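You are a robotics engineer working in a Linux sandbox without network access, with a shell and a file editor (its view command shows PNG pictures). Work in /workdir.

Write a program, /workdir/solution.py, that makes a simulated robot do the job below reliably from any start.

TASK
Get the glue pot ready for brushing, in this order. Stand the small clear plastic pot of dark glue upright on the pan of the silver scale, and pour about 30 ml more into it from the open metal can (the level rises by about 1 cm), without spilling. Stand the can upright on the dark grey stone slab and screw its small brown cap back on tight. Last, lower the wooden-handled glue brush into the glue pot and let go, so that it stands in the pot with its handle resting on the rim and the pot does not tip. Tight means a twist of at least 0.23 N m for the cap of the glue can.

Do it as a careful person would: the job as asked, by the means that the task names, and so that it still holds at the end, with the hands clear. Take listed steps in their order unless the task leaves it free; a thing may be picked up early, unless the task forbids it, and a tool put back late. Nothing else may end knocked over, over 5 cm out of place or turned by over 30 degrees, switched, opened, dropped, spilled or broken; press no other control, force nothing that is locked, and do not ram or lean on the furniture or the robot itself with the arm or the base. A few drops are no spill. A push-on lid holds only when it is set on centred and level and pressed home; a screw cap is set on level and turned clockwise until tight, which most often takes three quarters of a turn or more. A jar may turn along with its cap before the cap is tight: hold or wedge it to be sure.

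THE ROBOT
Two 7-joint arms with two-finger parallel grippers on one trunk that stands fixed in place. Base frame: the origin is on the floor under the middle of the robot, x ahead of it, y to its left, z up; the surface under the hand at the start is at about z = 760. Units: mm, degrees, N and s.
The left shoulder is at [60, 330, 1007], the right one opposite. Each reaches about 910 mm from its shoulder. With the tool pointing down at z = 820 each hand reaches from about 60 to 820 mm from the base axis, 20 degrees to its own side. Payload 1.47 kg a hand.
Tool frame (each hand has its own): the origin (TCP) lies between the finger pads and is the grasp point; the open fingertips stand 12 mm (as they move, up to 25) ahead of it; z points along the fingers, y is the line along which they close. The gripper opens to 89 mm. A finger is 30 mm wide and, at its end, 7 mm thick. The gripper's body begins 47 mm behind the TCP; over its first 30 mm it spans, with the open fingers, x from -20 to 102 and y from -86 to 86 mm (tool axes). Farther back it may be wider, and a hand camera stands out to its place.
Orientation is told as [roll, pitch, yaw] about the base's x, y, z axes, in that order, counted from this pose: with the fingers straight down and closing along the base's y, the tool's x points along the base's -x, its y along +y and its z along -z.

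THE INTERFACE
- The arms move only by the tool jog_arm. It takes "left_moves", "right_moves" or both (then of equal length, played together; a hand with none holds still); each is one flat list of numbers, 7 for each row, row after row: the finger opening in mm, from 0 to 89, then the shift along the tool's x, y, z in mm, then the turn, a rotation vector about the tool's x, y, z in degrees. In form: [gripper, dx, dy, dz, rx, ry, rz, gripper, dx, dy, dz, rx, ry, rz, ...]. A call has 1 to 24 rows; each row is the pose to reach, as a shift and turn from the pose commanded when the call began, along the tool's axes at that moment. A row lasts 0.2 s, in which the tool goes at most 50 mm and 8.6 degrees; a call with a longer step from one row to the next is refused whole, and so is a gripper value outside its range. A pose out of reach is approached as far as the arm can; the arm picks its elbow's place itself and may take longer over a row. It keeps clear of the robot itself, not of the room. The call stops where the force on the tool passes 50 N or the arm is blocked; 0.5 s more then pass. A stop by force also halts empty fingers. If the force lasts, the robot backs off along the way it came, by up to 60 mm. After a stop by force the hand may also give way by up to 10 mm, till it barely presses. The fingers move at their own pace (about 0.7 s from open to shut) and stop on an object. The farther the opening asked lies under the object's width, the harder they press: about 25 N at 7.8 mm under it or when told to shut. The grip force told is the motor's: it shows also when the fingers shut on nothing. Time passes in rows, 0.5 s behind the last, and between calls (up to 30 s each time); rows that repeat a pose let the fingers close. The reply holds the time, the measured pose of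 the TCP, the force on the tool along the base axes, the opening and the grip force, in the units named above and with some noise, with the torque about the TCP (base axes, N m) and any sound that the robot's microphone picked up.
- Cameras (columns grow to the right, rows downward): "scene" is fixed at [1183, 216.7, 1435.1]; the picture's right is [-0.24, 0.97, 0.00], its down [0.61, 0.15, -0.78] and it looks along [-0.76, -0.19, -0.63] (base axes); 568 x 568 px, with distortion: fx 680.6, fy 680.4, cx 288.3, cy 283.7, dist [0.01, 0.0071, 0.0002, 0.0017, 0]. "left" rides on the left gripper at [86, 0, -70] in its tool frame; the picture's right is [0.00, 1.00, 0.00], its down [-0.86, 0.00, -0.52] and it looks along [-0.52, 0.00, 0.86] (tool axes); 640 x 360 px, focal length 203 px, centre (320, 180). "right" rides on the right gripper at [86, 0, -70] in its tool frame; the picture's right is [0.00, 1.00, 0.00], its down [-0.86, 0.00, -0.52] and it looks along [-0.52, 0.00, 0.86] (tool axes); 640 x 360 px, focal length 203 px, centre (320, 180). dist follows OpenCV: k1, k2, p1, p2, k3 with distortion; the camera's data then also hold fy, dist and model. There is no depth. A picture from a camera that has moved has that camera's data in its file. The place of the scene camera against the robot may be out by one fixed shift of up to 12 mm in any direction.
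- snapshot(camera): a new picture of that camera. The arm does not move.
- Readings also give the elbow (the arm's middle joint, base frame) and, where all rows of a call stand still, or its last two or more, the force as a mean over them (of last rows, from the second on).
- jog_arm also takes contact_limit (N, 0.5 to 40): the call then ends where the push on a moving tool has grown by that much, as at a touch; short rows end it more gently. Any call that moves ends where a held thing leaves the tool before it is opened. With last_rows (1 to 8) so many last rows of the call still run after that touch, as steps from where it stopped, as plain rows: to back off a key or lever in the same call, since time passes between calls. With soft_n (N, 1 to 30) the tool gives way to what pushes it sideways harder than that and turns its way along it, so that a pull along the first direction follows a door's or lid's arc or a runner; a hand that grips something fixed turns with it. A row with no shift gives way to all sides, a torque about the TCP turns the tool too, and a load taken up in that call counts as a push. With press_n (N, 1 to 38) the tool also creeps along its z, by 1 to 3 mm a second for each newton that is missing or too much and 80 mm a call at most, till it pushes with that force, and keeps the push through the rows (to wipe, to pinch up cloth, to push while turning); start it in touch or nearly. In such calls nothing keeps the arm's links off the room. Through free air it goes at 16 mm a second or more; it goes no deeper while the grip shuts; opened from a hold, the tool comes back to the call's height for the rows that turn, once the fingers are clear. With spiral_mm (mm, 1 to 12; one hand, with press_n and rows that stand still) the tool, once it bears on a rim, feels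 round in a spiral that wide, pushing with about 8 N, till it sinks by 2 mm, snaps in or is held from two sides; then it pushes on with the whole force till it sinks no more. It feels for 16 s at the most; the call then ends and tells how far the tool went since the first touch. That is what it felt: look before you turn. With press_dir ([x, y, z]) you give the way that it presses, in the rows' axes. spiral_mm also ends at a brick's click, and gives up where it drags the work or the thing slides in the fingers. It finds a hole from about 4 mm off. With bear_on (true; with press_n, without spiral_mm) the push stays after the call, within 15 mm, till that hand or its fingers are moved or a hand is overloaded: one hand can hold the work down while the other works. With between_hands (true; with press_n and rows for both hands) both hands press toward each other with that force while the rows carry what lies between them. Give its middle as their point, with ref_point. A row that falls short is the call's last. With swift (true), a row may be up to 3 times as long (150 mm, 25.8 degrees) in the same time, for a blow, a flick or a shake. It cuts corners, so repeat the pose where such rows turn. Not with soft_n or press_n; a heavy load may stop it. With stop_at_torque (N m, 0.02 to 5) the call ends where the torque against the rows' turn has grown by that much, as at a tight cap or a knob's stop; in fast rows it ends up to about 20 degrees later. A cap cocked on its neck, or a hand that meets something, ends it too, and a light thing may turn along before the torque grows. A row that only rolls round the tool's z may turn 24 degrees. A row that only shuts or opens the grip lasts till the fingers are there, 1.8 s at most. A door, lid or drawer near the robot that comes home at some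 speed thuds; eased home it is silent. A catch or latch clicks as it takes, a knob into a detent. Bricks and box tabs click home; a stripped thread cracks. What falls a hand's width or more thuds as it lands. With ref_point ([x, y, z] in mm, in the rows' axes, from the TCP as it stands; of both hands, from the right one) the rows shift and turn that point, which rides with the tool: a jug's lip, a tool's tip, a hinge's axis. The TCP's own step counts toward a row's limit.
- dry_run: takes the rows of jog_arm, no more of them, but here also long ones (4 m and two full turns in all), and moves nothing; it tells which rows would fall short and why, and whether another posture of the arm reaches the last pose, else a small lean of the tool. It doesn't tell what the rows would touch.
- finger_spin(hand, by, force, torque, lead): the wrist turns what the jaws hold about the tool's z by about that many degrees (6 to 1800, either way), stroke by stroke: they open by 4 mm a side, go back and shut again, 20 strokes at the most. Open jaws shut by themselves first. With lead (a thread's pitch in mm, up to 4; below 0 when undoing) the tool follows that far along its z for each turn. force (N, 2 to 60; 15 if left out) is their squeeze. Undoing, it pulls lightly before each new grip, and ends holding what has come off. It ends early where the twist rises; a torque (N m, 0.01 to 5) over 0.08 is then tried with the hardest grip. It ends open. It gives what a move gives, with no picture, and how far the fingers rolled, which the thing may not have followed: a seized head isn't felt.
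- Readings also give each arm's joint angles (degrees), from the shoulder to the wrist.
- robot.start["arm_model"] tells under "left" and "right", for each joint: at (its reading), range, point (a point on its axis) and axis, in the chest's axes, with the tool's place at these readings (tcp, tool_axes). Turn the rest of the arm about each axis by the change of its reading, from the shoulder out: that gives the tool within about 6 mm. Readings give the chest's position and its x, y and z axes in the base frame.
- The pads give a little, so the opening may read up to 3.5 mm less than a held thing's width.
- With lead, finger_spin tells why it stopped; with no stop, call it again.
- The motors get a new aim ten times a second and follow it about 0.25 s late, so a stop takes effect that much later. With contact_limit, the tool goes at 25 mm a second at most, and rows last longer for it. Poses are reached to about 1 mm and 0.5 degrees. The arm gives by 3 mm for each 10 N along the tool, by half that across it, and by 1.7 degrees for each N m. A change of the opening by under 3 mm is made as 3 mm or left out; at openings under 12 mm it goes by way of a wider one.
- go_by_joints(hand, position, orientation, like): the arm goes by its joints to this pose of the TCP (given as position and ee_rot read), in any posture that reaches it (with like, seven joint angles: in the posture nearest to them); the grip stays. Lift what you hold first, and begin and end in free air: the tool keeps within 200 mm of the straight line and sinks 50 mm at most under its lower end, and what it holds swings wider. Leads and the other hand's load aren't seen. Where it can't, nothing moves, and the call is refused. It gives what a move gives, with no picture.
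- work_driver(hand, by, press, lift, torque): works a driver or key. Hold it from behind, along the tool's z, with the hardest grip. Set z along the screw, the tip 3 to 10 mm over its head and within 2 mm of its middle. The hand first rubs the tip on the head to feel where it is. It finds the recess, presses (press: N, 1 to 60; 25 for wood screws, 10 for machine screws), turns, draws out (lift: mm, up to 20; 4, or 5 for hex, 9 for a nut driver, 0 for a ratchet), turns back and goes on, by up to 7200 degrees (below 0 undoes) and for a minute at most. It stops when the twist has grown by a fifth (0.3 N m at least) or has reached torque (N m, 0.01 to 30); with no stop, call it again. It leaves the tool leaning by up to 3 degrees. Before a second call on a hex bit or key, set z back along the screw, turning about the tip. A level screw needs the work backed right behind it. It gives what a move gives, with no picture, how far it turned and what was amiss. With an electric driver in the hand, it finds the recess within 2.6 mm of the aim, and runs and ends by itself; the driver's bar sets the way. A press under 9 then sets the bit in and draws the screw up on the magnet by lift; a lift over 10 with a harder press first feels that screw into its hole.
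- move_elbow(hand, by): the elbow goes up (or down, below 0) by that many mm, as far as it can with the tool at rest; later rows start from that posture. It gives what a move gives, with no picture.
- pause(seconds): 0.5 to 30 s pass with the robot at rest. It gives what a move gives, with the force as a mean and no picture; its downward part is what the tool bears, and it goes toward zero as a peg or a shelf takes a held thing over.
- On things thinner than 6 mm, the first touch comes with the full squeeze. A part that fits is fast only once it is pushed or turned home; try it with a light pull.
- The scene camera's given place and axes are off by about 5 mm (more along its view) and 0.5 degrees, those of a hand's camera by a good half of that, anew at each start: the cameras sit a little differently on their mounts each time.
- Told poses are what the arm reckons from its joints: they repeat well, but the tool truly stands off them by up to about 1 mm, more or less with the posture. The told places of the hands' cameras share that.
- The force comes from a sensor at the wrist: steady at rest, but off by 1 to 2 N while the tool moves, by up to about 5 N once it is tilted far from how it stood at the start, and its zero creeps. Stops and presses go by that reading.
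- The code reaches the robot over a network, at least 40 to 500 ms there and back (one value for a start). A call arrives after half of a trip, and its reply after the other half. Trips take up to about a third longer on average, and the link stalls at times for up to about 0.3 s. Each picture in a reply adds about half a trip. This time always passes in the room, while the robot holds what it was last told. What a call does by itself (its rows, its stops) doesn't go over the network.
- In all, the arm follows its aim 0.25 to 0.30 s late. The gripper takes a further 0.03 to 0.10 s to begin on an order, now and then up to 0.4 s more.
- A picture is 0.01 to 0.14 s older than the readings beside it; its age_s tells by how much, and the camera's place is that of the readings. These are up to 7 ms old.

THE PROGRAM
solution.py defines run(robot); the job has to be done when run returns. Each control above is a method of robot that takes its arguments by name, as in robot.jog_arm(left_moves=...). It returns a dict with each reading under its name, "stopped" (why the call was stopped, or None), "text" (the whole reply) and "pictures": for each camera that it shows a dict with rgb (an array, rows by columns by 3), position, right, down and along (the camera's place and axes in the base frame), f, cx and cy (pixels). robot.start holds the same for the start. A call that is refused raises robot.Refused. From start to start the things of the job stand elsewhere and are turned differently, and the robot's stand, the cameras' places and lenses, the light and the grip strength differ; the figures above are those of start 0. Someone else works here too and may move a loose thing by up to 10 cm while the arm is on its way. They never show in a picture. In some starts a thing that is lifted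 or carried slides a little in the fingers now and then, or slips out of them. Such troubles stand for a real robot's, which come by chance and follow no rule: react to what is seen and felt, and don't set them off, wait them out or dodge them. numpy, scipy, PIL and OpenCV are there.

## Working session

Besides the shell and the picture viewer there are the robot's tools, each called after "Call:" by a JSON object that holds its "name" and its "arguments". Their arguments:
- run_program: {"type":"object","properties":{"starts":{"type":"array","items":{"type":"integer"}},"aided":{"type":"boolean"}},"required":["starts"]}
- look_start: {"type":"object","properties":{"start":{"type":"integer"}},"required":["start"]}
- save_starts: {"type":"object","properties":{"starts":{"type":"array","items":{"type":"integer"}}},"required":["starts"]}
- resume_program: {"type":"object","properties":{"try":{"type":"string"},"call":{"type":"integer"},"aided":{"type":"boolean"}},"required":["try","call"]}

Start 0 reads:
t: 0.0
left_position: [364.1, 144.2, 1122.2]
left_ee_rot: [0.0, 0.0, -0.1]
left_contact_force: [0.0, 0.0, 0.0]
left_ft_torque: [0.0, 0.0, 0.0]
left_finger_gap: 88.8
left_gripper_force: 0.0
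left_joint angles: [46.5, -23.1, -11.5, 113.5, -4.5, 89.1, -144.0]
left_elbow: [21.0, 386.0, 1296.8]
right_position: [436.3, -156.0, 1070.0]
right_ee_rot: [-0.1, 0.1, 0.0]
right_contact_force: [0.0, 0.0, 0.0]
right_ft_torque: [0.0, 0.0, 0.0]
right_finger_gap: 88.8
right_gripper_force: 0.0
right_joint angles: [72.3, -17.1, -40.6, 112.9, -11.3, 80.6, -145.2]
right_elbow: [77.9, -385.9, 1299.0]
chest position: [-0.2, -0.1, 1007.0]
chest axes: [[1.0, 0.0, 0.0], [0.0, 1.0, 0.0], [0.0, 0.0, 1.0]]
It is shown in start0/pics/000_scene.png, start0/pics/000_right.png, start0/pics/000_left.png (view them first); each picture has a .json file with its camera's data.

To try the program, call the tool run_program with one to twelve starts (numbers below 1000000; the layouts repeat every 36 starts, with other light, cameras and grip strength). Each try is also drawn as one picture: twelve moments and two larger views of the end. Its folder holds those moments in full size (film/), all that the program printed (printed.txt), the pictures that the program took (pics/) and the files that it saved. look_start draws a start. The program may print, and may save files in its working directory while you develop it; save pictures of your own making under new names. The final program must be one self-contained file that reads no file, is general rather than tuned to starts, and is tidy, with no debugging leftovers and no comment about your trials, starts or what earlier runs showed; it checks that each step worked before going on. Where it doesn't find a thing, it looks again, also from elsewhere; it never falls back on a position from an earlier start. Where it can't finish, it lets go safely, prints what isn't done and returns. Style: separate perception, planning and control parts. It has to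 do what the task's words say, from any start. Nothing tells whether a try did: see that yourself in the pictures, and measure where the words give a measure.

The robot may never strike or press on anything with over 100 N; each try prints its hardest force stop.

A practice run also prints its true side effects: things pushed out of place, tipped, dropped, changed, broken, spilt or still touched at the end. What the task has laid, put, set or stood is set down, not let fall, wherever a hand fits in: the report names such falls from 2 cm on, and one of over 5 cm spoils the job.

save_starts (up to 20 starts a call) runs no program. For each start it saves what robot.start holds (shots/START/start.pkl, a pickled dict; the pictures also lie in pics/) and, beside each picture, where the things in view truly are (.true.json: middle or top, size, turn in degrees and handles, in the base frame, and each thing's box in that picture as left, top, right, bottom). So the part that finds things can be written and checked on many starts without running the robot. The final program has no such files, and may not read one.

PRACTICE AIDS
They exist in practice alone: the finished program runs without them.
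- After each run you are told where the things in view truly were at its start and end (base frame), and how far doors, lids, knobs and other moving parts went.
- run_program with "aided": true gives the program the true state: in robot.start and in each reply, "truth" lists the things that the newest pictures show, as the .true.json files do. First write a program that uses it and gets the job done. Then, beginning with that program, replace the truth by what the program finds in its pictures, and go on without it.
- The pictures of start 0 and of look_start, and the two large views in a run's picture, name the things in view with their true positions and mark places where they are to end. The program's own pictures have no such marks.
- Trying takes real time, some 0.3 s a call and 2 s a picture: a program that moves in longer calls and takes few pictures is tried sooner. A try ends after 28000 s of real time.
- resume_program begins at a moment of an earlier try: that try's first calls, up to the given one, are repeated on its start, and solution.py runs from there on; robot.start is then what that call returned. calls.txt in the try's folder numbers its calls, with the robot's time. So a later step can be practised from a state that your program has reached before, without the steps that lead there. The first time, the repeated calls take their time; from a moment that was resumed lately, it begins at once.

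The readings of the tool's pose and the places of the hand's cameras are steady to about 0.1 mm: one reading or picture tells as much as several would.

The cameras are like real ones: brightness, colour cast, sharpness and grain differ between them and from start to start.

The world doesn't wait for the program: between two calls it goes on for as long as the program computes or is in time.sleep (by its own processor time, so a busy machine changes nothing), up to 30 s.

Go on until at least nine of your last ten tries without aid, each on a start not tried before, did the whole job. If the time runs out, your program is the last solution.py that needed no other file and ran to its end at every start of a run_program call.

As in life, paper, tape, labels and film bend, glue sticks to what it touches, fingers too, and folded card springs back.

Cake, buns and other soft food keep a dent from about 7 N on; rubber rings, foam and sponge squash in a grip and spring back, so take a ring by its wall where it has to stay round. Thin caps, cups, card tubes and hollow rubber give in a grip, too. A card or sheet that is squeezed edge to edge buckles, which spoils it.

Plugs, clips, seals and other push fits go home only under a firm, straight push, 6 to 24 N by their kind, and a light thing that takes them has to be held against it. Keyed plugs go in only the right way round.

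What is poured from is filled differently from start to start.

```bash
cd /workdir; ls -laR . | head -50; cat start0/pics/*.json; nproc; free -g; python3 -V; pip list 2>/dev/null
```

```text
.:
total 16
drwxr-xr-x  4 agent agent 4096 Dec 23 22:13 .
drwxr-xr-x 22 root  root  4096 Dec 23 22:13 ..
drwxr-xr-x  2 agent agent 4096 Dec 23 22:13 pics
drwxr-xr-x  3 agent agent 4096 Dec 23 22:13 start0

./pics:
total 8
drwxr-xr-x 2 agent agent 4096 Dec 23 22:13 .
drwxr-xr-x 4 agent agent 4096 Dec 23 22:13 ..

./start0:
total 12
drwxr-xr-x 3 agent agent 4096 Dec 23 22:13 .
drwxr-xr-x 4 agent agent 4096 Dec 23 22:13 ..
drwxr-xr-x 2 agent agent 4096 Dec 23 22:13 pics

./start0/pics:
total 1188
drwxr-xr-x 2 agent agent   4096 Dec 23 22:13 .
drwxr-xr-x 3 agent agent   4096 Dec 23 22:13 ..
-rw-r--r-- 1 agent agent    192 Jan  1  1970 000_left.json
-rw-r--r-- 1 agent agent 334366 Jan  1  1970 000_left.png
-rw-r--r-- 1 agent agent    195 Jan  1  1970 000_right.json
-rw-r--r-- 1 agent agent 363881 Jan  1  1970 000_right.png
-rw-r--r-- 1 agent agent    271 Jan  1  1970 000_scene.json
-rw-r--r-- 1 agent agent 492968 Jan  1  1970 000_scene.png
{"position": [277.8, 144.9, 1192.1], "right": [0.0022, 1.0, 0.001], "down": [0.8551, -0.0024, 0.5185], "along": [0.5185, -0.0002, -0.8551], "f": 203.1, "cx": 320.0, "cy": 180.0, "age_s": 0.03}{"position": [349.5, -156.8, 1141.0], "right": [0.0008, 1.0, -0.0017], "down": [0.8561, 0.0003, 0.5167], "along": [0.5167, -0.0018, -0.8561], "f": 203.1, "cx": 320.0, "cy": 180.0, "age_s": 0.027}{"position": [1183.0, 216.7, 1435.1], "right": [-0.2401, 0.9708, 0.0], "down": [0.6102, 0.1509, -0.7777], "along": [-0.755, -0.1867, -0.6286], "f": 680.6, "cx": 288.3, "cy": 283.7, "fy": 680.4, "dist": [0.01, 0.0071, 0.0002, 0.0017, 0], "model": "radial", "age_s": 0.031}2
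               total        used        free      shared  buff/cache   available
Mem:               3           0           3           0           0           3
Swap:              0           0           0
Python 3.13.15
```

View /workdir/start0/pics/000_scene.png

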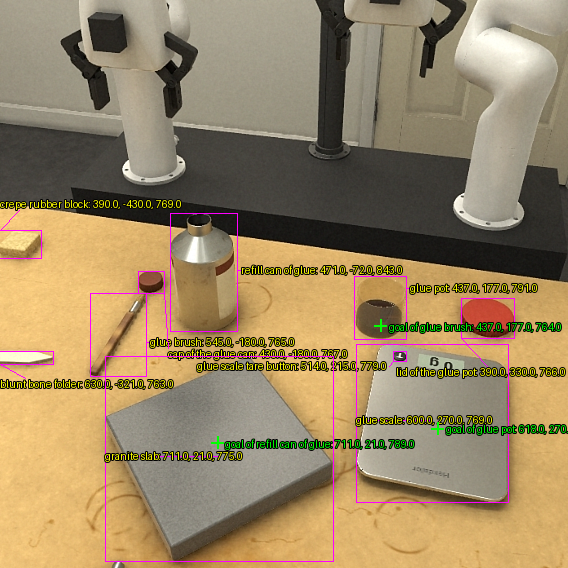

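View /workdir/start0/pics/000_right.png

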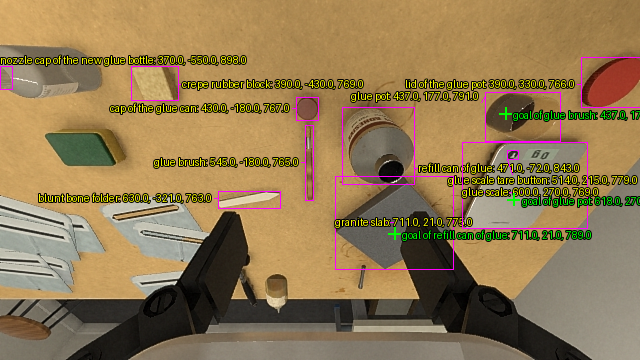

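View /workdir/start0/pics/000_left.png

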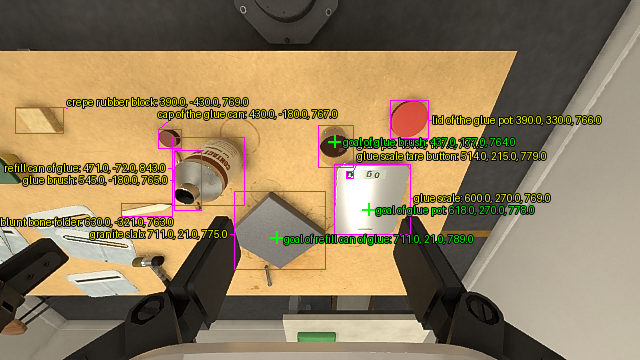

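Call:
{"name": "save_starts", "arguments": {"starts": [0,1,2,3,4,5,6,7,8,9,10,11,12,13,14,15,16,17,18,19]}}

```text
shots/0: start.pkl, pics/000_scene.true.json, pics/000_right.true.json, pics/000_left.true.json
shots/1: start.pkl, pics/000_scene.true.json, pics/000_right.true.json, pics/000_left.true.json
shots/2: start.pkl, pics/000_scene.true.json, pics/000_right.true.json, pics/000_left.true.json
shots/3: start.pkl, pics/000_scene.true.json, pics/000_right.true.json, pics/000_left.true.json
shots/4: start.pkl, pics/000_scene.true.json, pics/000_right.true.json, pics/000_left.true.json
shots/5: start.pkl, pics/000_scene.true.json, pics/000_right.true.json, pics/000_left.true.json
shots/6: start.pkl, pics/000_scene.true.json, pics/000_right.true.json, pics/000_left.true.json
shots/7: start.pkl, pics/000_scene.true.json, pics/000_right.true.json, pics/000_left.true.json
shots/8: start.pkl, pics/000_scene.true.json, pics/000_right.true.json, pics/000_left.true.json
shots/9: start.pkl, pics/000_scene.true.json, pics/000_right.true.json, pics/000_left.true.json
shots/10: start.pkl, pics/000_scene.true.json, pics/000_right.true.json, pics/000_left.true.json
shots/11: start.pkl, pics/000_scene.true.json, pics/000_right.true.json, pics/000_left.true.json
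shots/12: start.pkl, pics/000_scene.true.json, pics/000_right.true.json, pics/000_left.true.json
shots/13: start.pkl, pics/000_scene.true.json, pics/000_right.true.json, pics/000_left.true.json
shots/14: start.pkl, pics/000_scene.true.json, pics/000_right.true.json, pics/000_left.true.json
shots/15: start.pkl, pics/000_scene.true.json, pics/000_right.true.json, pics/000_left.true.json
shots/16: start.pkl, pics/000_scene.true.json, pics/000_right.true.json, pics/000_left.true.json
shots/17: start.pkl, pics/000_scene.true.json, pics/000_right.true.json, pics/000_left.true.json
shots/18: start.pkl, pics/000_scene.true.json, pics/000_right.true.json, pics/000_left.true.json
shots/19: start.pkl, pics/000_scene.true.json, pics/000_right.true.json, pics/000_left.true.json
```

```bash
cd /workdir; ls; ls shots; cat shots/0/pics/000_scene.true.json; echo; cat shots/0/pics/000_right.true.json; python3 -c "
import pickle
d=pickle.load(open('shots/0/start.pkl','rb'))
for k,v in d.items():
    if k=='pictures':
        for c,p in v.items(): print(c,{a:(b.shape if a=='rgb' else b) for a,b in p.items()})
    else: print(k,':',v)
"
```

```text
pics
shots
start0
0
1
10
11
12
13
14
15
16
17
18
19
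2
3
4
5
6
7
8
9
{"time_s": 0.0, "things": [{"name": "glue pot", "centre": [437.0, 177.0, 791.0], "size": [68.0, 68.0, 62.0], "yaw": -174.0, "tilt": 0, "foot_top_z": [760.0, 822.0], "box": [354, 276, 406, 339]}, {"name": "glue scale pan", "top": [618.0, 270.0, 778.0], "size": [146.0, 140.0], "yaw": -90.0}, {"name": "refill can of glue", "centre": [471.0, -72.0, 843.0], "size": [86.0, 86.0, 166.0], "yaw": -92.0, "tilt": 0, "foot_top_z": [760.0, 926.0], "box": [170, 213, 237, 331]}, {"name": "granite slab", "top": [711.0, 21.0, 789.0], "size": [180.0, 180.0], "yaw": 45.0}, {"name": "glue brush", "centre": [545.0, -180.0, 765.0], "size": [12.0, 11.0, 170.0], "yaw": 90.0, "tilt": 90, "foot_top_z": [759.0, 771.0], "box": [90, 293, 146, 376]}, {"name": "glue pot", "top": [437.0, 177.0, 764.0], "size": [47.0, 47.0], "yaw": -174.0}, {"name": "cap of the glue can", "centre": [430.0, -180.0, 767.0], "size": [37.0, 37.0, 15.0], "yaw": 90.0, "tilt": 0, "foot_top_z": [760.0, 775.0], "box": [138, 271, 164, 293]}, {"name": "glue scale tare button", "centre": [514.0, 215.0, 779.0], "handles": [[514.0, 215.0, 781.0]], "moves": "slides", "axis": [0.0, 0.0, -1.0], "now": -0.0, "shut_open": [0.0, 2.0], "box": [393, 351, 406, 361]}, {"name": "lid of the glue pot", "centre": [390.0, 330.0, 766.0], "size": [74.0, 74.0, 12.0], "yaw": 90.0, "tilt": 0, "foot_top_z": [760.0, 772.0], "box": [461, 298, 514, 338]}, {"name": "blunt bone folder", "centre": [630.0, -321.0, 763.0], "size": [149.0, 22.0, 7.0], "yaw": 102.0, "tilt": 0, "foot_top_z": [760.0, 767.0], "box": [-2, 351, 53, 364]}, {"name": "crepe rubber block", "centre": [390.0, -430.0, 769.0], "size": [50.0, 50.0, 18.0], "yaw": 90.0, "tilt": 0, "foot_top_z": [760.0, 778.0], "box": [-2, 230, 41, 258]}, {"name": "granite slab", "centre": [711.0,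 21.0, 775.0], "size": [200.0, 200.0, 30.0], "yaw": 45.0, "tilt": 0, "foot_top_z": [760.0, 790.0], "box": [105, 356, 333, 561]}, {"name": "glue scale", "centre": [600.0, 270.0, 769.0], "size": [170.0, 220.0, 18.0], "yaw": -90.0, "tilt": 0, "foot_top_z": [760.0, 778.0], "box": [356, 344, 508, 502]}, {"name": "nozzle cap of the new glue bottle", "centre": [370.0, -550.0, 898.0], "size": [32.0, 31.0, 67.0], "yaw": 90.0, "tilt": 0, "foot_top_z": [864.0, 931.0]}]}
{"time_s": 0.0, "things": [{"name": "glue pot", "centre": [437.0, 177.0, 791.0], "size": [68.0, 68.0, 62.0], "yaw": -174.0, "tilt": 0, "foot_top_z": [760.0, 822.0], "box": [485, 92, 560, 141]}, {"name": "glue scale pan", "top": [618.0, 270.0, 778.0], "size": [146.0, 140.0], "yaw": -90.0}, {"name": "refill can of glue", "centre": [471.0, -72.0, 843.0], "size": [86.0, 86.0, 166.0], "yaw": -92.0, "tilt": 0, "foot_top_z": [760.0, 926.0], "box": [342, 107, 414, 184]}, {"name": "granite slab", "top": [711.0, 21.0, 789.0], "size": [180.0, 180.0], "yaw": 45.0}, {"name": "glue brush", "centre": [545.0, -180.0, 765.0], "size": [12.0, 11.0, 170.0], "yaw": 90.0, "tilt": 90, "foot_top_z": [759.0, 771.0], "box": [305, 125, 313, 200]}, {"name": "glue pot", "top": [437.0, 177.0, 764.0], "size": [47.0, 47.0], "yaw": -174.0}, {"name": "cap of the glue can", "centre": [430.0, -180.0, 767.0], "size": [37.0, 37.0, 15.0], "yaw": 90.0, "tilt": 0, "foot_top_z": [760.0, 775.0], "box": [296, 97, 318, 120]}, {"name": "glue scale tare button", "centre": [514.0, 215.0, 779.0], "handles": [[514.0, 215.0, 781.0]], "moves": "slides", "axis": [0.0, 0.0, -1.0], "now": -0.0, "shut_open": [0.0, 2.0], "box": [507, 150, 518, 159]}, {"name": "lid of the glue pot", "centre": [390.0, 330.0, 766.0], "size": [74.0, 74.0, 12.0], "yaw": 90.0, "tilt": 0, "foot_top_z":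 [760.0, 772.0], "box": [581, 57, 640, 107]}, {"name": "blunt bone folder", "centre": [630.0, -321.0, 763.0], "size": [149.0, 22.0, 7.0], "yaw": 102.0, "tilt": 0, "foot_top_z": [760.0, 767.0], "box": [218, 191, 280, 208]}, {"name": "crepe rubber block", "centre": [390.0, -430.0, 769.0], "size": [50.0, 50.0, 18.0], "yaw": 90.0, "tilt": 0, "foot_top_z": [760.0, 778.0], "box": [131, 66, 178, 100]}, {"name": "granite slab", "centre": [711.0, 21.0, 775.0], "size": [200.0, 200.0, 30.0], "yaw": 45.0, "tilt": 0, "foot_top_z": [760.0, 790.0], "box": [335, 176, 453, 269]}, {"name": "glue scale", "centre": [600.0, 270.0, 769.0], "size": [170.0, 220.0, 18.0], "yaw": -90.0, "tilt": 0, "foot_top_z": [760.0, 778.0], "box": [462, 142, 587, 228]}, {"name": "nozzle cap of the new glue bottle", "centre": [370.0, -550.0, 898.0], "size": [32.0, 31.0, 67.0], "yaw": 90.0, "tilt": 0, "foot_top_z": [864.0, 931.0], "box": [0, 66, 12, 89]}]}stopped : None
text : t: 0.0
left_position: [364.1, 144.2, 1122.2]
left_ee_rot: [0.0, 0.0, -0.1]
left_contact_force: [0.0, 0.0, 0.0]
left_ft_torque: [0.0, 0.0, 0.0]
left_finger_gap: 88.8
left_gripper_force: 0.0
left_joint angles: [46.5, -23.1, -11.5, 113.5, -4.5, 89.1, -144.0]
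left_elbow: [21.0, 386.0, 1296.8]
right_position: [436.3, -156.0, 1070.0]
right_ee_rot: [-0.1, 0.1, 0.0]
right_contact_force: [0.0, 0.0, 0.0]
right_ft_torque: [0.0, 0.0, 0.0]
right_finger_gap: 88.8
right_gripper_force: 0.0
right_joint angles: [72.3, -17.1, -40.6, 112.9, -11.3, 80.6, -145.2]
right_elbow: [77.9, -385.9, 1299.0]
chest position: [-0.2, -0.1, 1007.0]
chest axes: [[1.0, 0.0, 0.0], [0.0, 1.0, 0.0], [0.0, 0.0, 1.0]]
t : 0.0
left_position : [364.1, 144.2, 1122.2]
left_ee_rot : [0.0, 0.0, -0.1]
left_contact_force : [0.0, 0.0, 0.0]
left_ft_torque : [0.0, 0.0, 0.0]
left_finger_gap : 88.8
left_gripper_force : 0.0
left_joint angles : [46.5, -23.1, -11.5, 113.5, -4.5, 89.1, -144.0]
left_elbow : [21.0, 386.0, 1296.8]
right_position : [436.3, -156.0, 1070.0]
right_ee_rot : [-0.1, 0.1, 0.0]
right_contact_force : [0.0, 0.0, 0.0]
right_ft_torque : [0.0, 0.0, 0.0]
right_finger_gap : 88.8
right_gripper_force : 0.0
right_joint angles : [72.3, -17.1, -40.6, 112.9, -11.3, 80.6, -145.2]
right_elbow : [77.9, -385.9, 1299.0]
chest position : [-0.2, -0.1, 1007.0]
chest axes : [[1.0, 0.0, 0.0], [0.0, 1.0, 0.0], [0.0, 0.0, 1.0]]
scene {'position': array([1183. ,  216.7, 1435.1]), 'right': array([-0.2401,  0.9708,  0.    ]), 'down': array([ 0.6102,  0.1509, -0.7777]), 'along': array([-0.755 , -0.1867, -0.6286]), 'f': 680.6, 'cx': 288.3, 'cy': 283.7, 'fy': 680.4, 'dist': array([0.01  , 0.0071, 0.0002, 0.0017, 0.    ]), 'model': 'radial', 'age_s': 0.031, 'rgb': (568, 568, 3)}
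right {'position': array([ 349.5, -156.8, 1141. ]), 'right': array([ 8.0e-04,  1.0e+00, -1.7e-03]), 'down': array([8.561e-01, 3.000e-04, 5.167e-01]), 'along': array([ 0.5167, -0.0018, -0.8561]), 'f': 203.1, 'cx': 320.0, 'cy': 180.0, 'age_s': 0.027, 'rgb': (360, 640, 3)}
left {'position': array([ 277.8,  144.9, 1192.1]), 'right': array([0.0022, 1.    , 0.001 ]), 'down': array([ 0.8551, -0.0024,  0.5185]), 'along': array([ 5.185e-01, -2.000e-04, -8.551e-01]), 'f': 203.1, 'cx': 320.0, 'cy': 180.0, 'age_s': 0.03, 'rgb': (360, 640, 3)}
arm_model : {'left': {'at': [46.55, -23.09, -11.46, 113.51, -4.5, 89.14, -144.04], 'range': [[-175.0, 175.0], [-116.0, 118.0], [-175.0, 175.0], [-3.0, 181.0], [-175.0, 175.0], [-95.0, 178.0], [-175.0, 175.0]], 'point': [[60.0, 330.0, 0.0], [60.0, 330.0, 0.0], [-19.0, 413.4, 269.5], [21.1, 386.2, 289.7], [302.4, 188.9, 362.0], [302.4, 188.9, 362.0], [363.9, 144.2, 265.0]], 'axis': [[0.0, 0.0, -1.0], [0.726, 0.6877, 0.0], [0.2697, -0.2847, -0.9199], [0.5858, 0.8067, -0.0779], [-0.8084, 0.5885, 0.0145], [0.5886, 0.8085, 0.0005], [-0.0007, -0.0001, 1.0]], 'slides': [False, False, False, False, False, False, False], 'tcp': [364.0, 144.2, 115.2], 'tool_axes': [[-1.0, 0.0017, -0.0007], [0.0017, 1.0, 0.0001], [0.0007, 0.0001, -1.0]]}, 'right': {'at': [72.27, -17.13, -40.63, 112.89, -11.28, 80.59, -145.17], 'range': [[-175.0, 175.0], [-116.0, 118.0], [-175.0, 175.0], [-3.0, 181.0], [-175.0, 175.0], [-95.0, 178.0], [-175.0, 175.0]], 'point': [[60.0, -330.0, 0.0], [60.0, -330.0, 0.0], [33.7, -412.2, 280.0], [77.9, -386.3, 291.7], [374.2, -198.7, 309.9], [374.2, -198.7, 309.9], [436.4, -155.6, 212.7]], 'axis': [[0.0, 0.0, 1.0], [-0.9525, 0.3045, 0.0], [-0.0897, -0.2805, 0.9557], [-0.5334, 0.8239, 0.1918], [0.8097, 0.5629, -0.1659], [-0.5709, 0.821, -0.0011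], [-0.0014, -0.0023, -1.0]], 'slides': [False, False, False, False, False, False, False], 'tcp': [436.2, -155.9, 62.9], 'tool_axes': [[-1.0, 0.0003, 0.0014], [0.0003, 1.0, -0.0023], [-0.0014, -0.0023, -1.0]]}}
```

Call:
{"name": "save_starts", "arguments": {"starts": [20,21,22,23,24,25,26,27,28,29,30,31,32,33,34,35]}}

```text
shots/20: start.pkl, pics/000_scene.true.json, pics/000_right.true.json, pics/000_left.true.json
shots/21: start.pkl, pics/000_scene.true.json, pics/000_right.true.json, pics/000_left.true.json
shots/22: start.pkl, pics/000_scene.true.json, pics/000_right.true.json, pics/000_left.true.json
shots/23: start.pkl, pics/000_scene.true.json, pics/000_right.true.json, pics/000_left.true.json
shots/24: start.pkl, pics/000_scene.true.json, pics/000_right.true.json, pics/000_left.true.json
shots/25: start.pkl, pics/000_scene.true.json, pics/000_right.true.json, pics/000_left.true.json
shots/26: start.pkl, pics/000_scene.true.json, pics/000_right.true.json, pics/000_left.true.json
shots/27: start.pkl, pics/000_scene.true.json, pics/000_right.true.json, pics/000_left.true.json
shots/28: start.pkl, pics/000_scene.true.json, pics/000_right.true.json, pics/000_left.true.json
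shots/29: start.pkl, pics/000_scene.true.json, pics/000_right.true.json, pics/000_left.true.json
shots/30: start.pkl, pics/000_scene.true.json, pics/000_right.true.json, pics/000_left.true.json
shots/31: start.pkl, pics/000_scene.true.json, pics/000_right.true.json, pics/000_left.true.json
shots/32: start.pkl, pics/000_scene.true.json, pics/000_right.true.json, pics/000_left.true.json
shots/33: start.pkl, pics/000_scene.true.json, pics/000_right.true.json, pics/000_left.true.json
shots/34: start.pkl, pics/000_scene.true.json, pics/000_right.true.json, pics/000_left.true.json
shots/35: start.pkl, pics/000_scene.true.json, pics/000_right.true.json, pics/000_left.true.json
```

```bash
cd /workdir; mkdir -p dev view; cat > dev/summ.py <<'E'
import json,pickle,sys,glob,numpy as np
def truth(s):
    T={}
    for c in ['scene','left','right']:
        for t in json.load(open(f'/workdir/shots/{s}/pics/000_{c}.true.json'))['things']:
            k=t['name']+('_top' if 'top' in t else '')
            T.setdefault(k,dict(t,seen=''))
            if 'box' in t: T[k]['seen']+=c[0]
    return T
if __name__=='__main__':
  for s in range(36):
    T=truth(s); d=pickle.load(open(f'/workdir/shots/{s}/start.pkl','rb'))
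    o=f'{s:2d} '
    for k,n in [('glue pot','pot'),('glue scale pan_top','pan'),('refill can of glue','can'),('granite slab','slab'),('glue brush','br'),('cap of the glue can','cap'),('lid of the glue pot','lid')]:
        t=T.get(k)
        if t is None: o+=f'{n} NONE '; continue
        c=t.get('centre',t.get('top'))
        o+=f"{n} {c[0]:4.0f},{c[1]:4.0f},{c[2]:3.0f} y{t['yaw']:4.0f} {t['seen']:3s}| "
    print(o)
  for s in range(36):
    T=truth(s); d=pickle.load(open(f'/workdir/shots/{s}/start.pkl','rb'))
    print(s,d['left_position'],d['left_ee_rot'],d['right_position'],d['right_ee_rot'],d['chest position'],d['pictures']['scene']['position'],d['pictures']['scene']['f'],d['pictures']['scene']['rgb'].shape,d['pictures']['left']['f'],d['pictures']['right']['f'])
  sz={}
  for s in range(36):
    for k,t in truth(s).items(): sz.setdefault(k,set()).add((tuple(t.get('size',())),tuple(t.get('foot_top_z',()))))
  for k,v in sz.items(): print(k,v)
E
python3 dev/summ.py
python3 - <<'E'
import pickle,numpy as np,cv2
for part in range(3):
    ims=[]
    for s in range(part*12,part*12+12):
        d=pickle.load(open(f'/workdir/shots/{s}/start.pkl','rb'))
        im=cv2.resize(d['pictures']['scene']['rgb'][:,:,::-1].copy(),(480,480)); cv2.putText(im,str(s),(5,25),0,0.8,(0,255,0),2); ims.append(im)
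    cv2.imwrite(f'/workdir/view/scenes{part}.png',np.vstack([np.hstack(ims[i*4:i*4+4]) for i in range(3)]))
E
```

```text
 0 pot  437, 177,791 y-174 slr| pan  618, 270,778 y -90    | can  471, -72,843 y -92 slr| slab  711,  21,775 y  45 slr| br  545,-180,765 y  90 slr| cap  430,-180,767 y  90 slr| lid  390, 330,766 y  90 slr| 
 1 pot  477, 114,791 y 164 slr| pan  668, 220,778 y -90    | can  559, -71,843 y 103 slr| slab NONE br  595,-230,765 y  90 slr| cap  480,-230,767 y  90 slr| lid  440, 280,766 y  90 slr| 
 2 pot  414, 140,791 y  -2 slr| pan  618, 220,778 y -90    | can  513, -82,843 y -48 slr| slab NONE br  545,-230,765 y  90 slr| cap  430,-230,767 y  90 slr| lid  390, 280,766 y  90 slr| 
 3 pot  466, 172,791 y   8 slr| pan  668, 220,778 y -90    | can  507, -25,843 y   9 slr| slab NONE br  595,-230,765 y  90 slr| cap  480,-230,767 y  90 slr| lid  440, 280,766 y  90 slr| 
 4 pot  464, 141,791 y-121 slr| pan  668, 270,778 y -90    | can  501, -90,843 y 121 slr| slab NONE br  595,-180,765 y  90 slr| cap  480,-180,767 y  90 slr| lid  440, 330,766 y  90 slr| 
 5 pot  484, 170,791 y -89 slr| pan  668, 220,778 y -90    | can  520, -49,843 y-180 slr| slab NONE br  595,-230,765 y  90 slr| cap  480,-230,767 y  90 slr| lid  440, 280,766 y  90 slr| 
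 6 pot  406,  62,791 y -87 slr| pan  618, 220,778 y -90    | can  520,-117,843 y  -5 slr| slab NONE br  545,-230,765 y  90 slr| cap  430,-230,767 y  90 slr| lid  390, 280,766 y  90 slr| 
 7 pot  461,  87,791 y -13 slr| pan  668, 220,778 y -90    | can  497, -50,843 y  41 slr| slab NONE br  595,-230,765 y  90 slr| cap  480,-230,767 y  90 slr| lid  440, 280,766 y  90 slr| 
 8 pot  467, 115,791 y-174 slr| pan  668, 220,778 y -90    | can  546, -26,843 y  92 slr| slab NONE br  595,-230,765 y  90 slr| cap  480,-230,767 y  90 slr| lid  440, 280,766 y  90 slr| 
 9 pot  472,  63,791 y-109 slr| pan  668, 170,778 y -90    | can  516,-193,843 y -91 slr| slab NONE br  595,-280,765 y  90 slr| cap  480,-280,767 y  90 slr| lid  440, 230,766 y  90 slr| 
10 pot  586, 106,791 y -46 slr| pan  718, 270,778 y -90    | can  607,-117,843 y   2 slr| slab NONE br  645,-180,765 y  90 slr| cap  530,-180,767 y  90 slr| lid  490, 330,766 y  90 slr| 
11 pot  581,  47,791 y 160 slr| pan  718, 270,778 y -90    | can  600, -85,843 y-173 slr| slab NONE br  645,-180,765 y  90 slr| cap  530,-180,767 y  90 slr| lid  490, 330,766 y  90 slr| 
12 pot  443,  23,791 y -98 slr| pan  568, 220,778 y -90    | can  474,-116,843 y 173 slr| slab NONE br  495,-230,765 y  90 slr| cap  380,-230,767 y  90 slr| lid  340, 280,766 y  90 slr| 
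13 pot  410,  35,791 y   7 slr| pan  618, 170,778 y -90    | can  512, -67,843 y   8 slr| slab NONE br  545,-280,765 y  90 slr| cap  430,-280,767 y  90 slr| lid  390, 230,766 y  90 slr| 
14 pot  531, 227,791 y 146 slr| pan  718, 270,778 y -90    | can  587,  33,843 y -89 slr| slab NONE br  645,-180,765 y  90 slr| cap  530,-180,767 y  90 slr| lid  490, 330,766 y  90 slr| 
15 pot  476, 154,791 y-149 slr| pan  668, 220,778 y -90    | can  503,  -1,843 y 135 slr| slab  697,-103,775 y   0 slr| br  595,-230,765 y  90 slr| cap  480,-230,767 y  90 slr| lid  440, 280,766 y  90 slr| 
16 pot  478, 122,791 y 107 slr| pan  668, 170,778 y -90    | can  520,-150,843 y  90 slr| slab NONE br  595,-280,765 y  90 slr| cap  480,-280,767 y  90 slr| lid  440, 230,766 y  90 slr| 
17 pot  411, 168,791 y 120 slr| pan  618, 220,778 y -90    | can  488, -36,843 y -78 slr| slab NONE br  545,-230,765 y  90 slr| cap  430,-230,767 y  90 slr| lid  390, 280,766 y  90 slr| 
18 pot  455, 119,791 y  14 slr| pan  618, 270,778 y -90    | can  475,   2,843 y-178 slr| slab  651,  39,775 y-100 slr| br  545,-180,765 y  90 slr| cap  430,-180,767 y  90 slr| lid  390, 330,766 y  90 slr| 
19 pot  482,  17,791 y  71 slr| pan  668, 220,778 y -90    | can  569,-112,843 y -36 slr| slab NONE br  595,-230,765 y  90 slr| cap  480,-230,767 y  90 slr| lid  440, 280,766 y  90 slr| 
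20 pot  498, -16,791 y  41 slr| pan  668, 170,778 y -90    | can  520,-150,843 y  90 slr| slab NONE br  595,-280,765 y  90 slr| cap  480,-280,767 y  90 lr | lid  440, 230,766 y  90 slr| 
21 pot  551,  78,791 y  95 slr| pan  668, 220,778 y -90    | can  570, -95,843 y -80 slr| slab NONE br  595,-230,765 y  90 slr| cap  480,-230,767 y  90 slr| lid  440, 280,766 y  90 slr| 
22 pot  423,  56,791 y 146 slr| pan  618, 220,778 y -90    | can  496, -71,843 y-105 slr| slab NONE br  545,-230,765 y  90 slr| cap  430,-230,767 y  90 slr| lid  390, 280,766 y  90 slr| 
23 pot  480,  68,791 y  59 slr| pan  668, 170,778 y -90    | can  505, -59,843 y  18 slr| slab NONE br  595,-280,765 y  90 slr| cap  480,-280,767 y  90 slr| lid  440, 230,766 y  90 slr| 
24 pot  359, 122,791 y 135 slr| pan  568, 220,778 y -90    | can  500, -33,843 y 162 slr| slab NONE br  495,-230,765 y  90 slr| cap  380,-230,767 y  90 slr| lid  340, 280,766 y  90 slr| 
25 pot  456,  55,791 y-141 slr| pan  668, 220,778 y -90    | can  557,-104,843 y-138 slr| slab NONE br  595,-230,765 y  90 slr| cap  480,-230,767 y  90 slr| lid  440, 280,766 y  90 slr| 
26 pot  545,  48,791 y-177 slr| pan  718, 220,778 y -90    | can  570,-100,843 y  90 slr| slab NONE br  645,-230,765 y  90 slr| cap  530,-230,767 y  90 slr| lid  490, 280,766 y  90 slr| 
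27 pot  517,   7,791 y -91 slr| pan  718, 170,778 y -90    | can  576,-117,843 y  75 slr| slab NONE br  645,-280,765 y  90 slr| cap  530,-280,767 y  90 slr| lid  490, 230,766 y  90 slr| 
28 pot  499,  31,791 y  53 slr| pan  668, 220,778 y -90    | can  539, -99,843 y-155 slr| slab NONE br  595,-230,765 y  90 slr| cap  480,-230,767 y  90 slr| lid  440, 280,766 y  90 slr| 
29 pot  470,  15,791 y-152 slr| pan  668, 220,778 y -90    | can  571,-113,843 y  77 slr| slab NONE br  595,-230,765 y  90 slr| cap  480,-230,767 y  90 slr| lid  440, 280,766 y  90 slr| 
30 pot  413, 148,791 y  67 slr| pan  618, 220,778 y -90    | can  488, -45,843 y -88 slr| slab  712, -19,775 y-136 slr| br  545,-230,765 y  90 slr| cap  430,-230,767 y  90 slr| lid  390, 280,766 y  90 slr| 
31 pot  406, 147,791 y-117 slr| pan  618, 220,778 y -90    | can  484, -26,843 y  90 slr| slab NONE br  545,-230,765 y  90 slr| cap  430,-230,767 y  90 slr| lid  390, 280,766 y  90 slr| 
32 pot  566,  81,791 y  85 slr| pan  718, 220,778 y -90    | can  589, -49,843 y 145 slr| slab NONE br  645,-230,765 y  90 slr| cap  530,-230,767 y  90 slr| lid  490, 280,766 y  90 slr| 
33 pot  464, 116,791 y  60 slr| pan  668, 170,778 y -90    | can  498, -84,843 y  16 slr| slab NONE br  595,-280,765 y  90 slr| cap  480,-280,767 y  90 slr| lid  440, 230,766 y  90 slr| 
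34 pot  517,  35,791 y 170 slr| pan  718, 220,778 y -90    | can  559, -88,843 y 158 slr| slab NONE br  645,-230,765 y  90 slr| cap  530,-230,767 y  90 slr| lid  490, 280,766 y  90 slr| 
35 pot  414, 160,791 y  17 slr| pan  618, 270,778 y -90    | can  467, -22,843 y  66 slr| slab NONE br  545,-180,765 y  90 slr| cap  430,-180,767 y  90 slr| lid  390, 330,766 y  90 slr| 
0 [364.1, 144.2, 1122.2] [0.0, 0.0, -0.1] [436.3, -156.0, 1070.0] [-0.1, 0.1, 0.0] [-0.2, -0.1, 1007.0] [1183.   216.7 1435.1] 680.6 (568, 568, 3) 203.1 203.1
1 [363.2, 145.8, 1100.0] [0.2, 0.1, 0.0] [400.5, -231.8, 1065.7] [0.0, -0.1, 0.1] [0.1, 0.1, 1007.0] [ 723.8 -510.3 1600. ] 644.0 (568, 568, 3) 203.1 203.1
2 [374.6, 115.3, 1119.8] [0.0, 0.0, 0.1] [368.7, -131.8, 1075.6] [0.0, 0.0, 0.1] [0.2, -0.1, 1007.3] [1081.1  426.7 1400.8] 618.5 (568, 568, 3) 203.1 203.1
3 [352.4, 171.8, 1098.2] [0.1, 0.0, 0.0] [376.8, -106.6, 1148.6] [0.0, 0.0, 0.0] [0.0, 0.0, 1006.8] [ 789.2 -447.3 1630.8] 583.2 (568, 568, 3) 203.1 203.1
4 [356.1, 164.5, 1133.6] [0.0, -0.1, 0.1] [417.8, -199.2, 1090.8] [0.1, -0.1, 0.0] [0.2, 0.2, 1006.7] [1081.5  552.6 1905.7] 766.5 (568, 568, 3) 203.1 203.1
5 [348.7, 178.1, 1114.0] [0.0, 0.0, 0.0] [372.1, -121.8, 1129.5] [0.0, -0.3, 0.2] [-0.1, 0.1, 1006.9] [1026.9 -308.2 1494.7] 543.5 (568, 568, 3) 203.1 203.1
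6 [376.5, 107.8, 1131.5] [-0.2, 0.1, 0.1] [356.4, -162.0, 1165.5] [0.0, 0.1, 0.0] [-0.2, 0.0, 1007.0] [ 436.4  633.7 1559.3] 606.9 (568, 568, 3) 203.1 203.1
7 [377.0, 106.7, 1156.7] [0.0, 0.0, 0.1] [368.1, -132.8, 1161.4] [0.0, 0.0, 0.2] [-0.1, 0.0, 1007.1] [ 893.2  577.3 1507.6] 598.2 (568, 568, 3) 203.1 203.1
8 [351.2, 172.6, 1094.1] [0.0, 0.0, 0.0] [358.1, -158.4, 1094.6] [0.0, 0.0, 0.1] [-0.1, 0.1, 1006.9] [ 287.4  672.8 1422.1] 659.0 (568, 568, 3) 203.1 203.1
9 [387.4, 58.1, 1087.0] [0.0, 0.0, 0.1] [386.2, -254.5, 1079.0] [0.0, 0.0, 0.1] [-0.0, -0.1, 1006.9] [1268.1  -15.4 1369.1] 655.7 (568, 568, 3) 203.1 203.1
10 [365.1, 141.2, 1095.1] [0.0, -0.1, 0.0] [351.9, -170.1, 1121.9] [0.1, 0.1, 0.1] [-0.0, 0.1, 1006.9] [ 741.6 -604.5 1444.7] 532.1 (568, 568, 3) 203.1 203.1
11 [355.7, 163.6, 1095.3] [0.0, 0.0, -0.1] [338.4, -196.8, 1157.2] [0.0, 0.0, 0.0] [0.1, -0.0, 1007.1] [1308.6  -47.3 1509.3] 582.2 (568, 568, 3) 203.1 203.1
12 [368.4, 133.3, 1102.5] [0.0, 0.0, 0.3] [394.0, -242.3, 1103.5] [0.0, 0.0, 0.1] [0.1, 0.1, 1007.0] [1188.     1.9 1533.6] 516.5 (568, 568, 3) 203.1 203.1
13 [379.5, 96.3, 1124.6] [0.0, 0.0, 0.0] [417.5, -200.2, 1079.1] [0.2, 0.1, -0.2] [0.0, 0.0, 1007.1] [1178.  -231.7 1513.6] 513.6 (568, 568, 3) 203.1 203.1
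14 [355.5, 165.4, 1130.9] [0.0, 0.0, 0.1] [376.4, -109.1, 1129.9] [0.0, -0.1, 0.1] [-0.1, -0.1, 1007.0] [ 733.8  627.6 1543.1] 554.8 (568, 568, 3) 203.1 203.1
15 [405.4, 224.0, 1082.1] [0.0, -0.1, 0.1] [423.5, -186.5, 1078.8] [0.0, 0.0, 0.1] [0.0, 0.0, 1007.1] [1094.8   93.2 1522.2] 678.4 (568, 568, 3) 203.1 203.1
16 [373.2, 118.7, 1096.6] [0.0, 0.0, 0.0] [334.5, -204.0, 1148.4] [0.0, 0.1, 0.0] [0.0, 0.1, 1007.0] [ 766.9  411.7 1578.8] 565.2 (568, 568, 3) 203.1 203.1
17 [408.9, 216.6, 1089.1] [0.0, 0.0, -0.1] [366.5, -138.0, 1094.4] [-0.1, 0.1, 0.0] [0.0, -0.0, 1007.0] [ 682.1  537.9 1591.4] 563.8 (568, 568, 3) 203.1 203.1
18 [359.1, 156.3, 1139.3] [0.0, 0.0, 0.1] [446.2, -206.1, 1058.8] [-0.1, 0.0, 0.2] [-0.0, -0.1, 1007.0] [ 387.2  662.5 1449.1] 674.0 (568, 568, 3) 203.1 203.1
19 [375.8, 109.0, 1106.7] [0.0, 0.0, 0.0] [411.6, -210.7, 1088.3] [0.1, 0.0, 0.0] [-0.2, 0.1, 1007.0] [1196.5 -163.5 1554.9] 510.2 (568, 568, 3) 203.1 203.1
20 [373.7, 117.1, 1154.7] [-0.1, 0.0, 0.1] [403.3, -226.8, 1104.7] [0.0, 0.0, 0.1] [-0.0, 0.2, 1006.9] [ 730.7  494.  1530.2] 605.9 (568, 568, 3) 203.1 203.1
21 [437.9, 150.5, 1060.3] [0.0, 0.0, 0.1] [425.8, -179.8, 1075.0] [-0.2, 0.0, 0.0] [0.1, -0.1, 1006.8] [1212.3 -154.4 1431.4] 580.9 (568, 568, 3) 203.1 203.1
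22 [356.1, 163.5, 1158.2] [-0.2, -0.2, 0.1] [363.7, -145.4, 1129.9] [0.0, 0.0, 0.1] [-0.2, -0.0, 1007.1] [1148.   175.1 1459. ] 658.6 (568, 568, 3) 203.1 203.1
23 [443.7, 131.9, 1062.1] [0.0, 0.0, 0.0] [411.2, -213.0, 1061.4] [-0.3, -0.2, 0.1] [0.1, 0.2, 1007.0] [1018.6 -176.5 1631. ] 522.8 (568, 568, 3) 203.1 203.1
24 [344.3, 187.3, 1153.2] [0.0, -0.1, 0.0] [373.6, -119.1, 1165.4] [-0.2, 0.1, 0.0] [0.0, 0.0, 1007.1] [1145.6 -656.5 1773. ] 766.5 (568, 568, 3) 203.1 203.1
25 [364.9, 144.2, 1152.6] [0.0, 0.0, 0.1] [351.1, -172.4, 1129.6] [0.0, 0.0, 0.1] [0.0, -0.1, 1007.2] [ 944.9 -410.7 1501.1] 552.8 (568, 568, 3) 203.1 203.1
26 [373.8, 115.4, 1164.9] [-0.1, -0.1, 0.0] [346.6, -181.0, 1165.5] [0.0, 0.0, 0.1] [0.2, 0.0, 1006.9] [ 972.1  363.4 1582.7] 562.9 (568, 568, 3) 203.1 203.1
27 [377.3, 105.5, 1117.9] [0.0, -0.1, -0.1] [352.4, -170.7, 1141.3] [0.0, 0.0, 0.0] [0.0, -0.0, 1007.0] [1277.7 -489.1 1801.7] 763.4 (568, 568, 3) 203.1 203.1
28 [432.8, 163.9, 1069.6] [0.0, 0.0, 0.0] [355.8, -164.0, 1102.8] [0.0, 0.0, 0.0] [-0.1, 0.1, 1007.0] [ 731.8 -595.3 1476.9] 637.6 (568, 568, 3) 203.1 203.1
29 [369.2, 130.6, 1150.8] [0.0, 0.0, 0.0] [353.7, -168.0, 1116.4] [0.0, 0.0, 0.0] [-0.0, -0.0, 1007.0] [ 590.8  634.  1557. ] 617.0 (568, 568, 3) 203.1 203.1
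30 [367.9, 135.9, 1077.8] [0.0, -0.1, 0.1] [447.3, -201.8, 1083.5] [0.1, 0.0, 0.0] [0.0, 0.1, 1007.0] [ 752.7  471.8 1623.1] 548.5 (568, 568, 3) 203.1 203.1
31 [352.0, 171.0, 1137.5] [0.1, 0.0, 0.0] [372.6, -120.6, 1069.1] [0.0, 0.0, 0.0] [0.3, 0.2, 1006.9] [ 775.7  509.6 1604.4] 552.8 (568, 568, 3) 203.1 203.1
32 [368.2, 133.2, 1154.8] [-0.1, 0.1, 0.1] [367.5, -136.4, 1159.1] [0.0, 0.0, 0.0] [0.0, 0.1, 1007.0] [1164.7  491.5 1873.8] 766.5 (568, 568, 3) 203.1 203.1
33 [370.1, 127.4, 1078.7] [0.0, 0.0, 0.0] [338.3, -196.8, 1161.5] [0.0, 0.0, 0.0] [-0.0, -0.1, 1006.9] [1134.5  569.  1799. ] 766.5 (568, 568, 3) 203.1 203.1
34 [375.0, 111.2, 1138.2] [0.0, 0.0, 0.0] [413.0, -208.3, 1074.7] [-0.1, 0.0, 0.1] [0.1, -0.0, 1007.0] [1208.4 -348.3 1858. ] 765.4 (568, 568, 3) 203.1 203.1
35 [344.8, 185.8, 1123.5] [0.0, 0.0, 0.0] [370.0, -128.3, 1133.0] [0.0, 0.0, 0.0] [-0.0, -0.2, 1007.0] [ 840.5  395.6 1592.6] 618.1 (568, 568, 3) 203.1 203.1
glue pot {((68.0, 68.0, 62.0), (760.0, 822.0))}
glue scale pan_top {((146.0, 140.0), ())}
refill can of glue {((86.0, 86.0, 166.0), (760.0, 926.0))}
granite slab_top {((180.0, 180.0), ())}
glue brush {((12.0, 11.0, 170.0), (759.0, 771.0))}
glue pot_top {((47.0, 47.0), ())}
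cap of the glue can {((37.0, 37.0, 15.0), (760.0, 775.0))}
glue scale tare button {((), ())}
lid of the glue pot {((74.0, 74.0, 12.0), (760.0, 772.0))}
blunt bone folder {((149.0, 22.0, 7.0), (760.0, 767.0))}
crepe rubber block {((50.0, 50.0, 18.0), (760.0, 778.0))}
granite slab {((200.0, 200.0, 30.0), (760.0, 790.0))}
glue scale {((170.0, 220.0, 18.0), (760.0, 778.0))}
nozzle cap of the new glue bottle {((32.0, 31.0, 67.0), (864.0, 931.0))}
new glue bottle {((62.0, 61.0, 118.0), (760.0, 878.0))}
```

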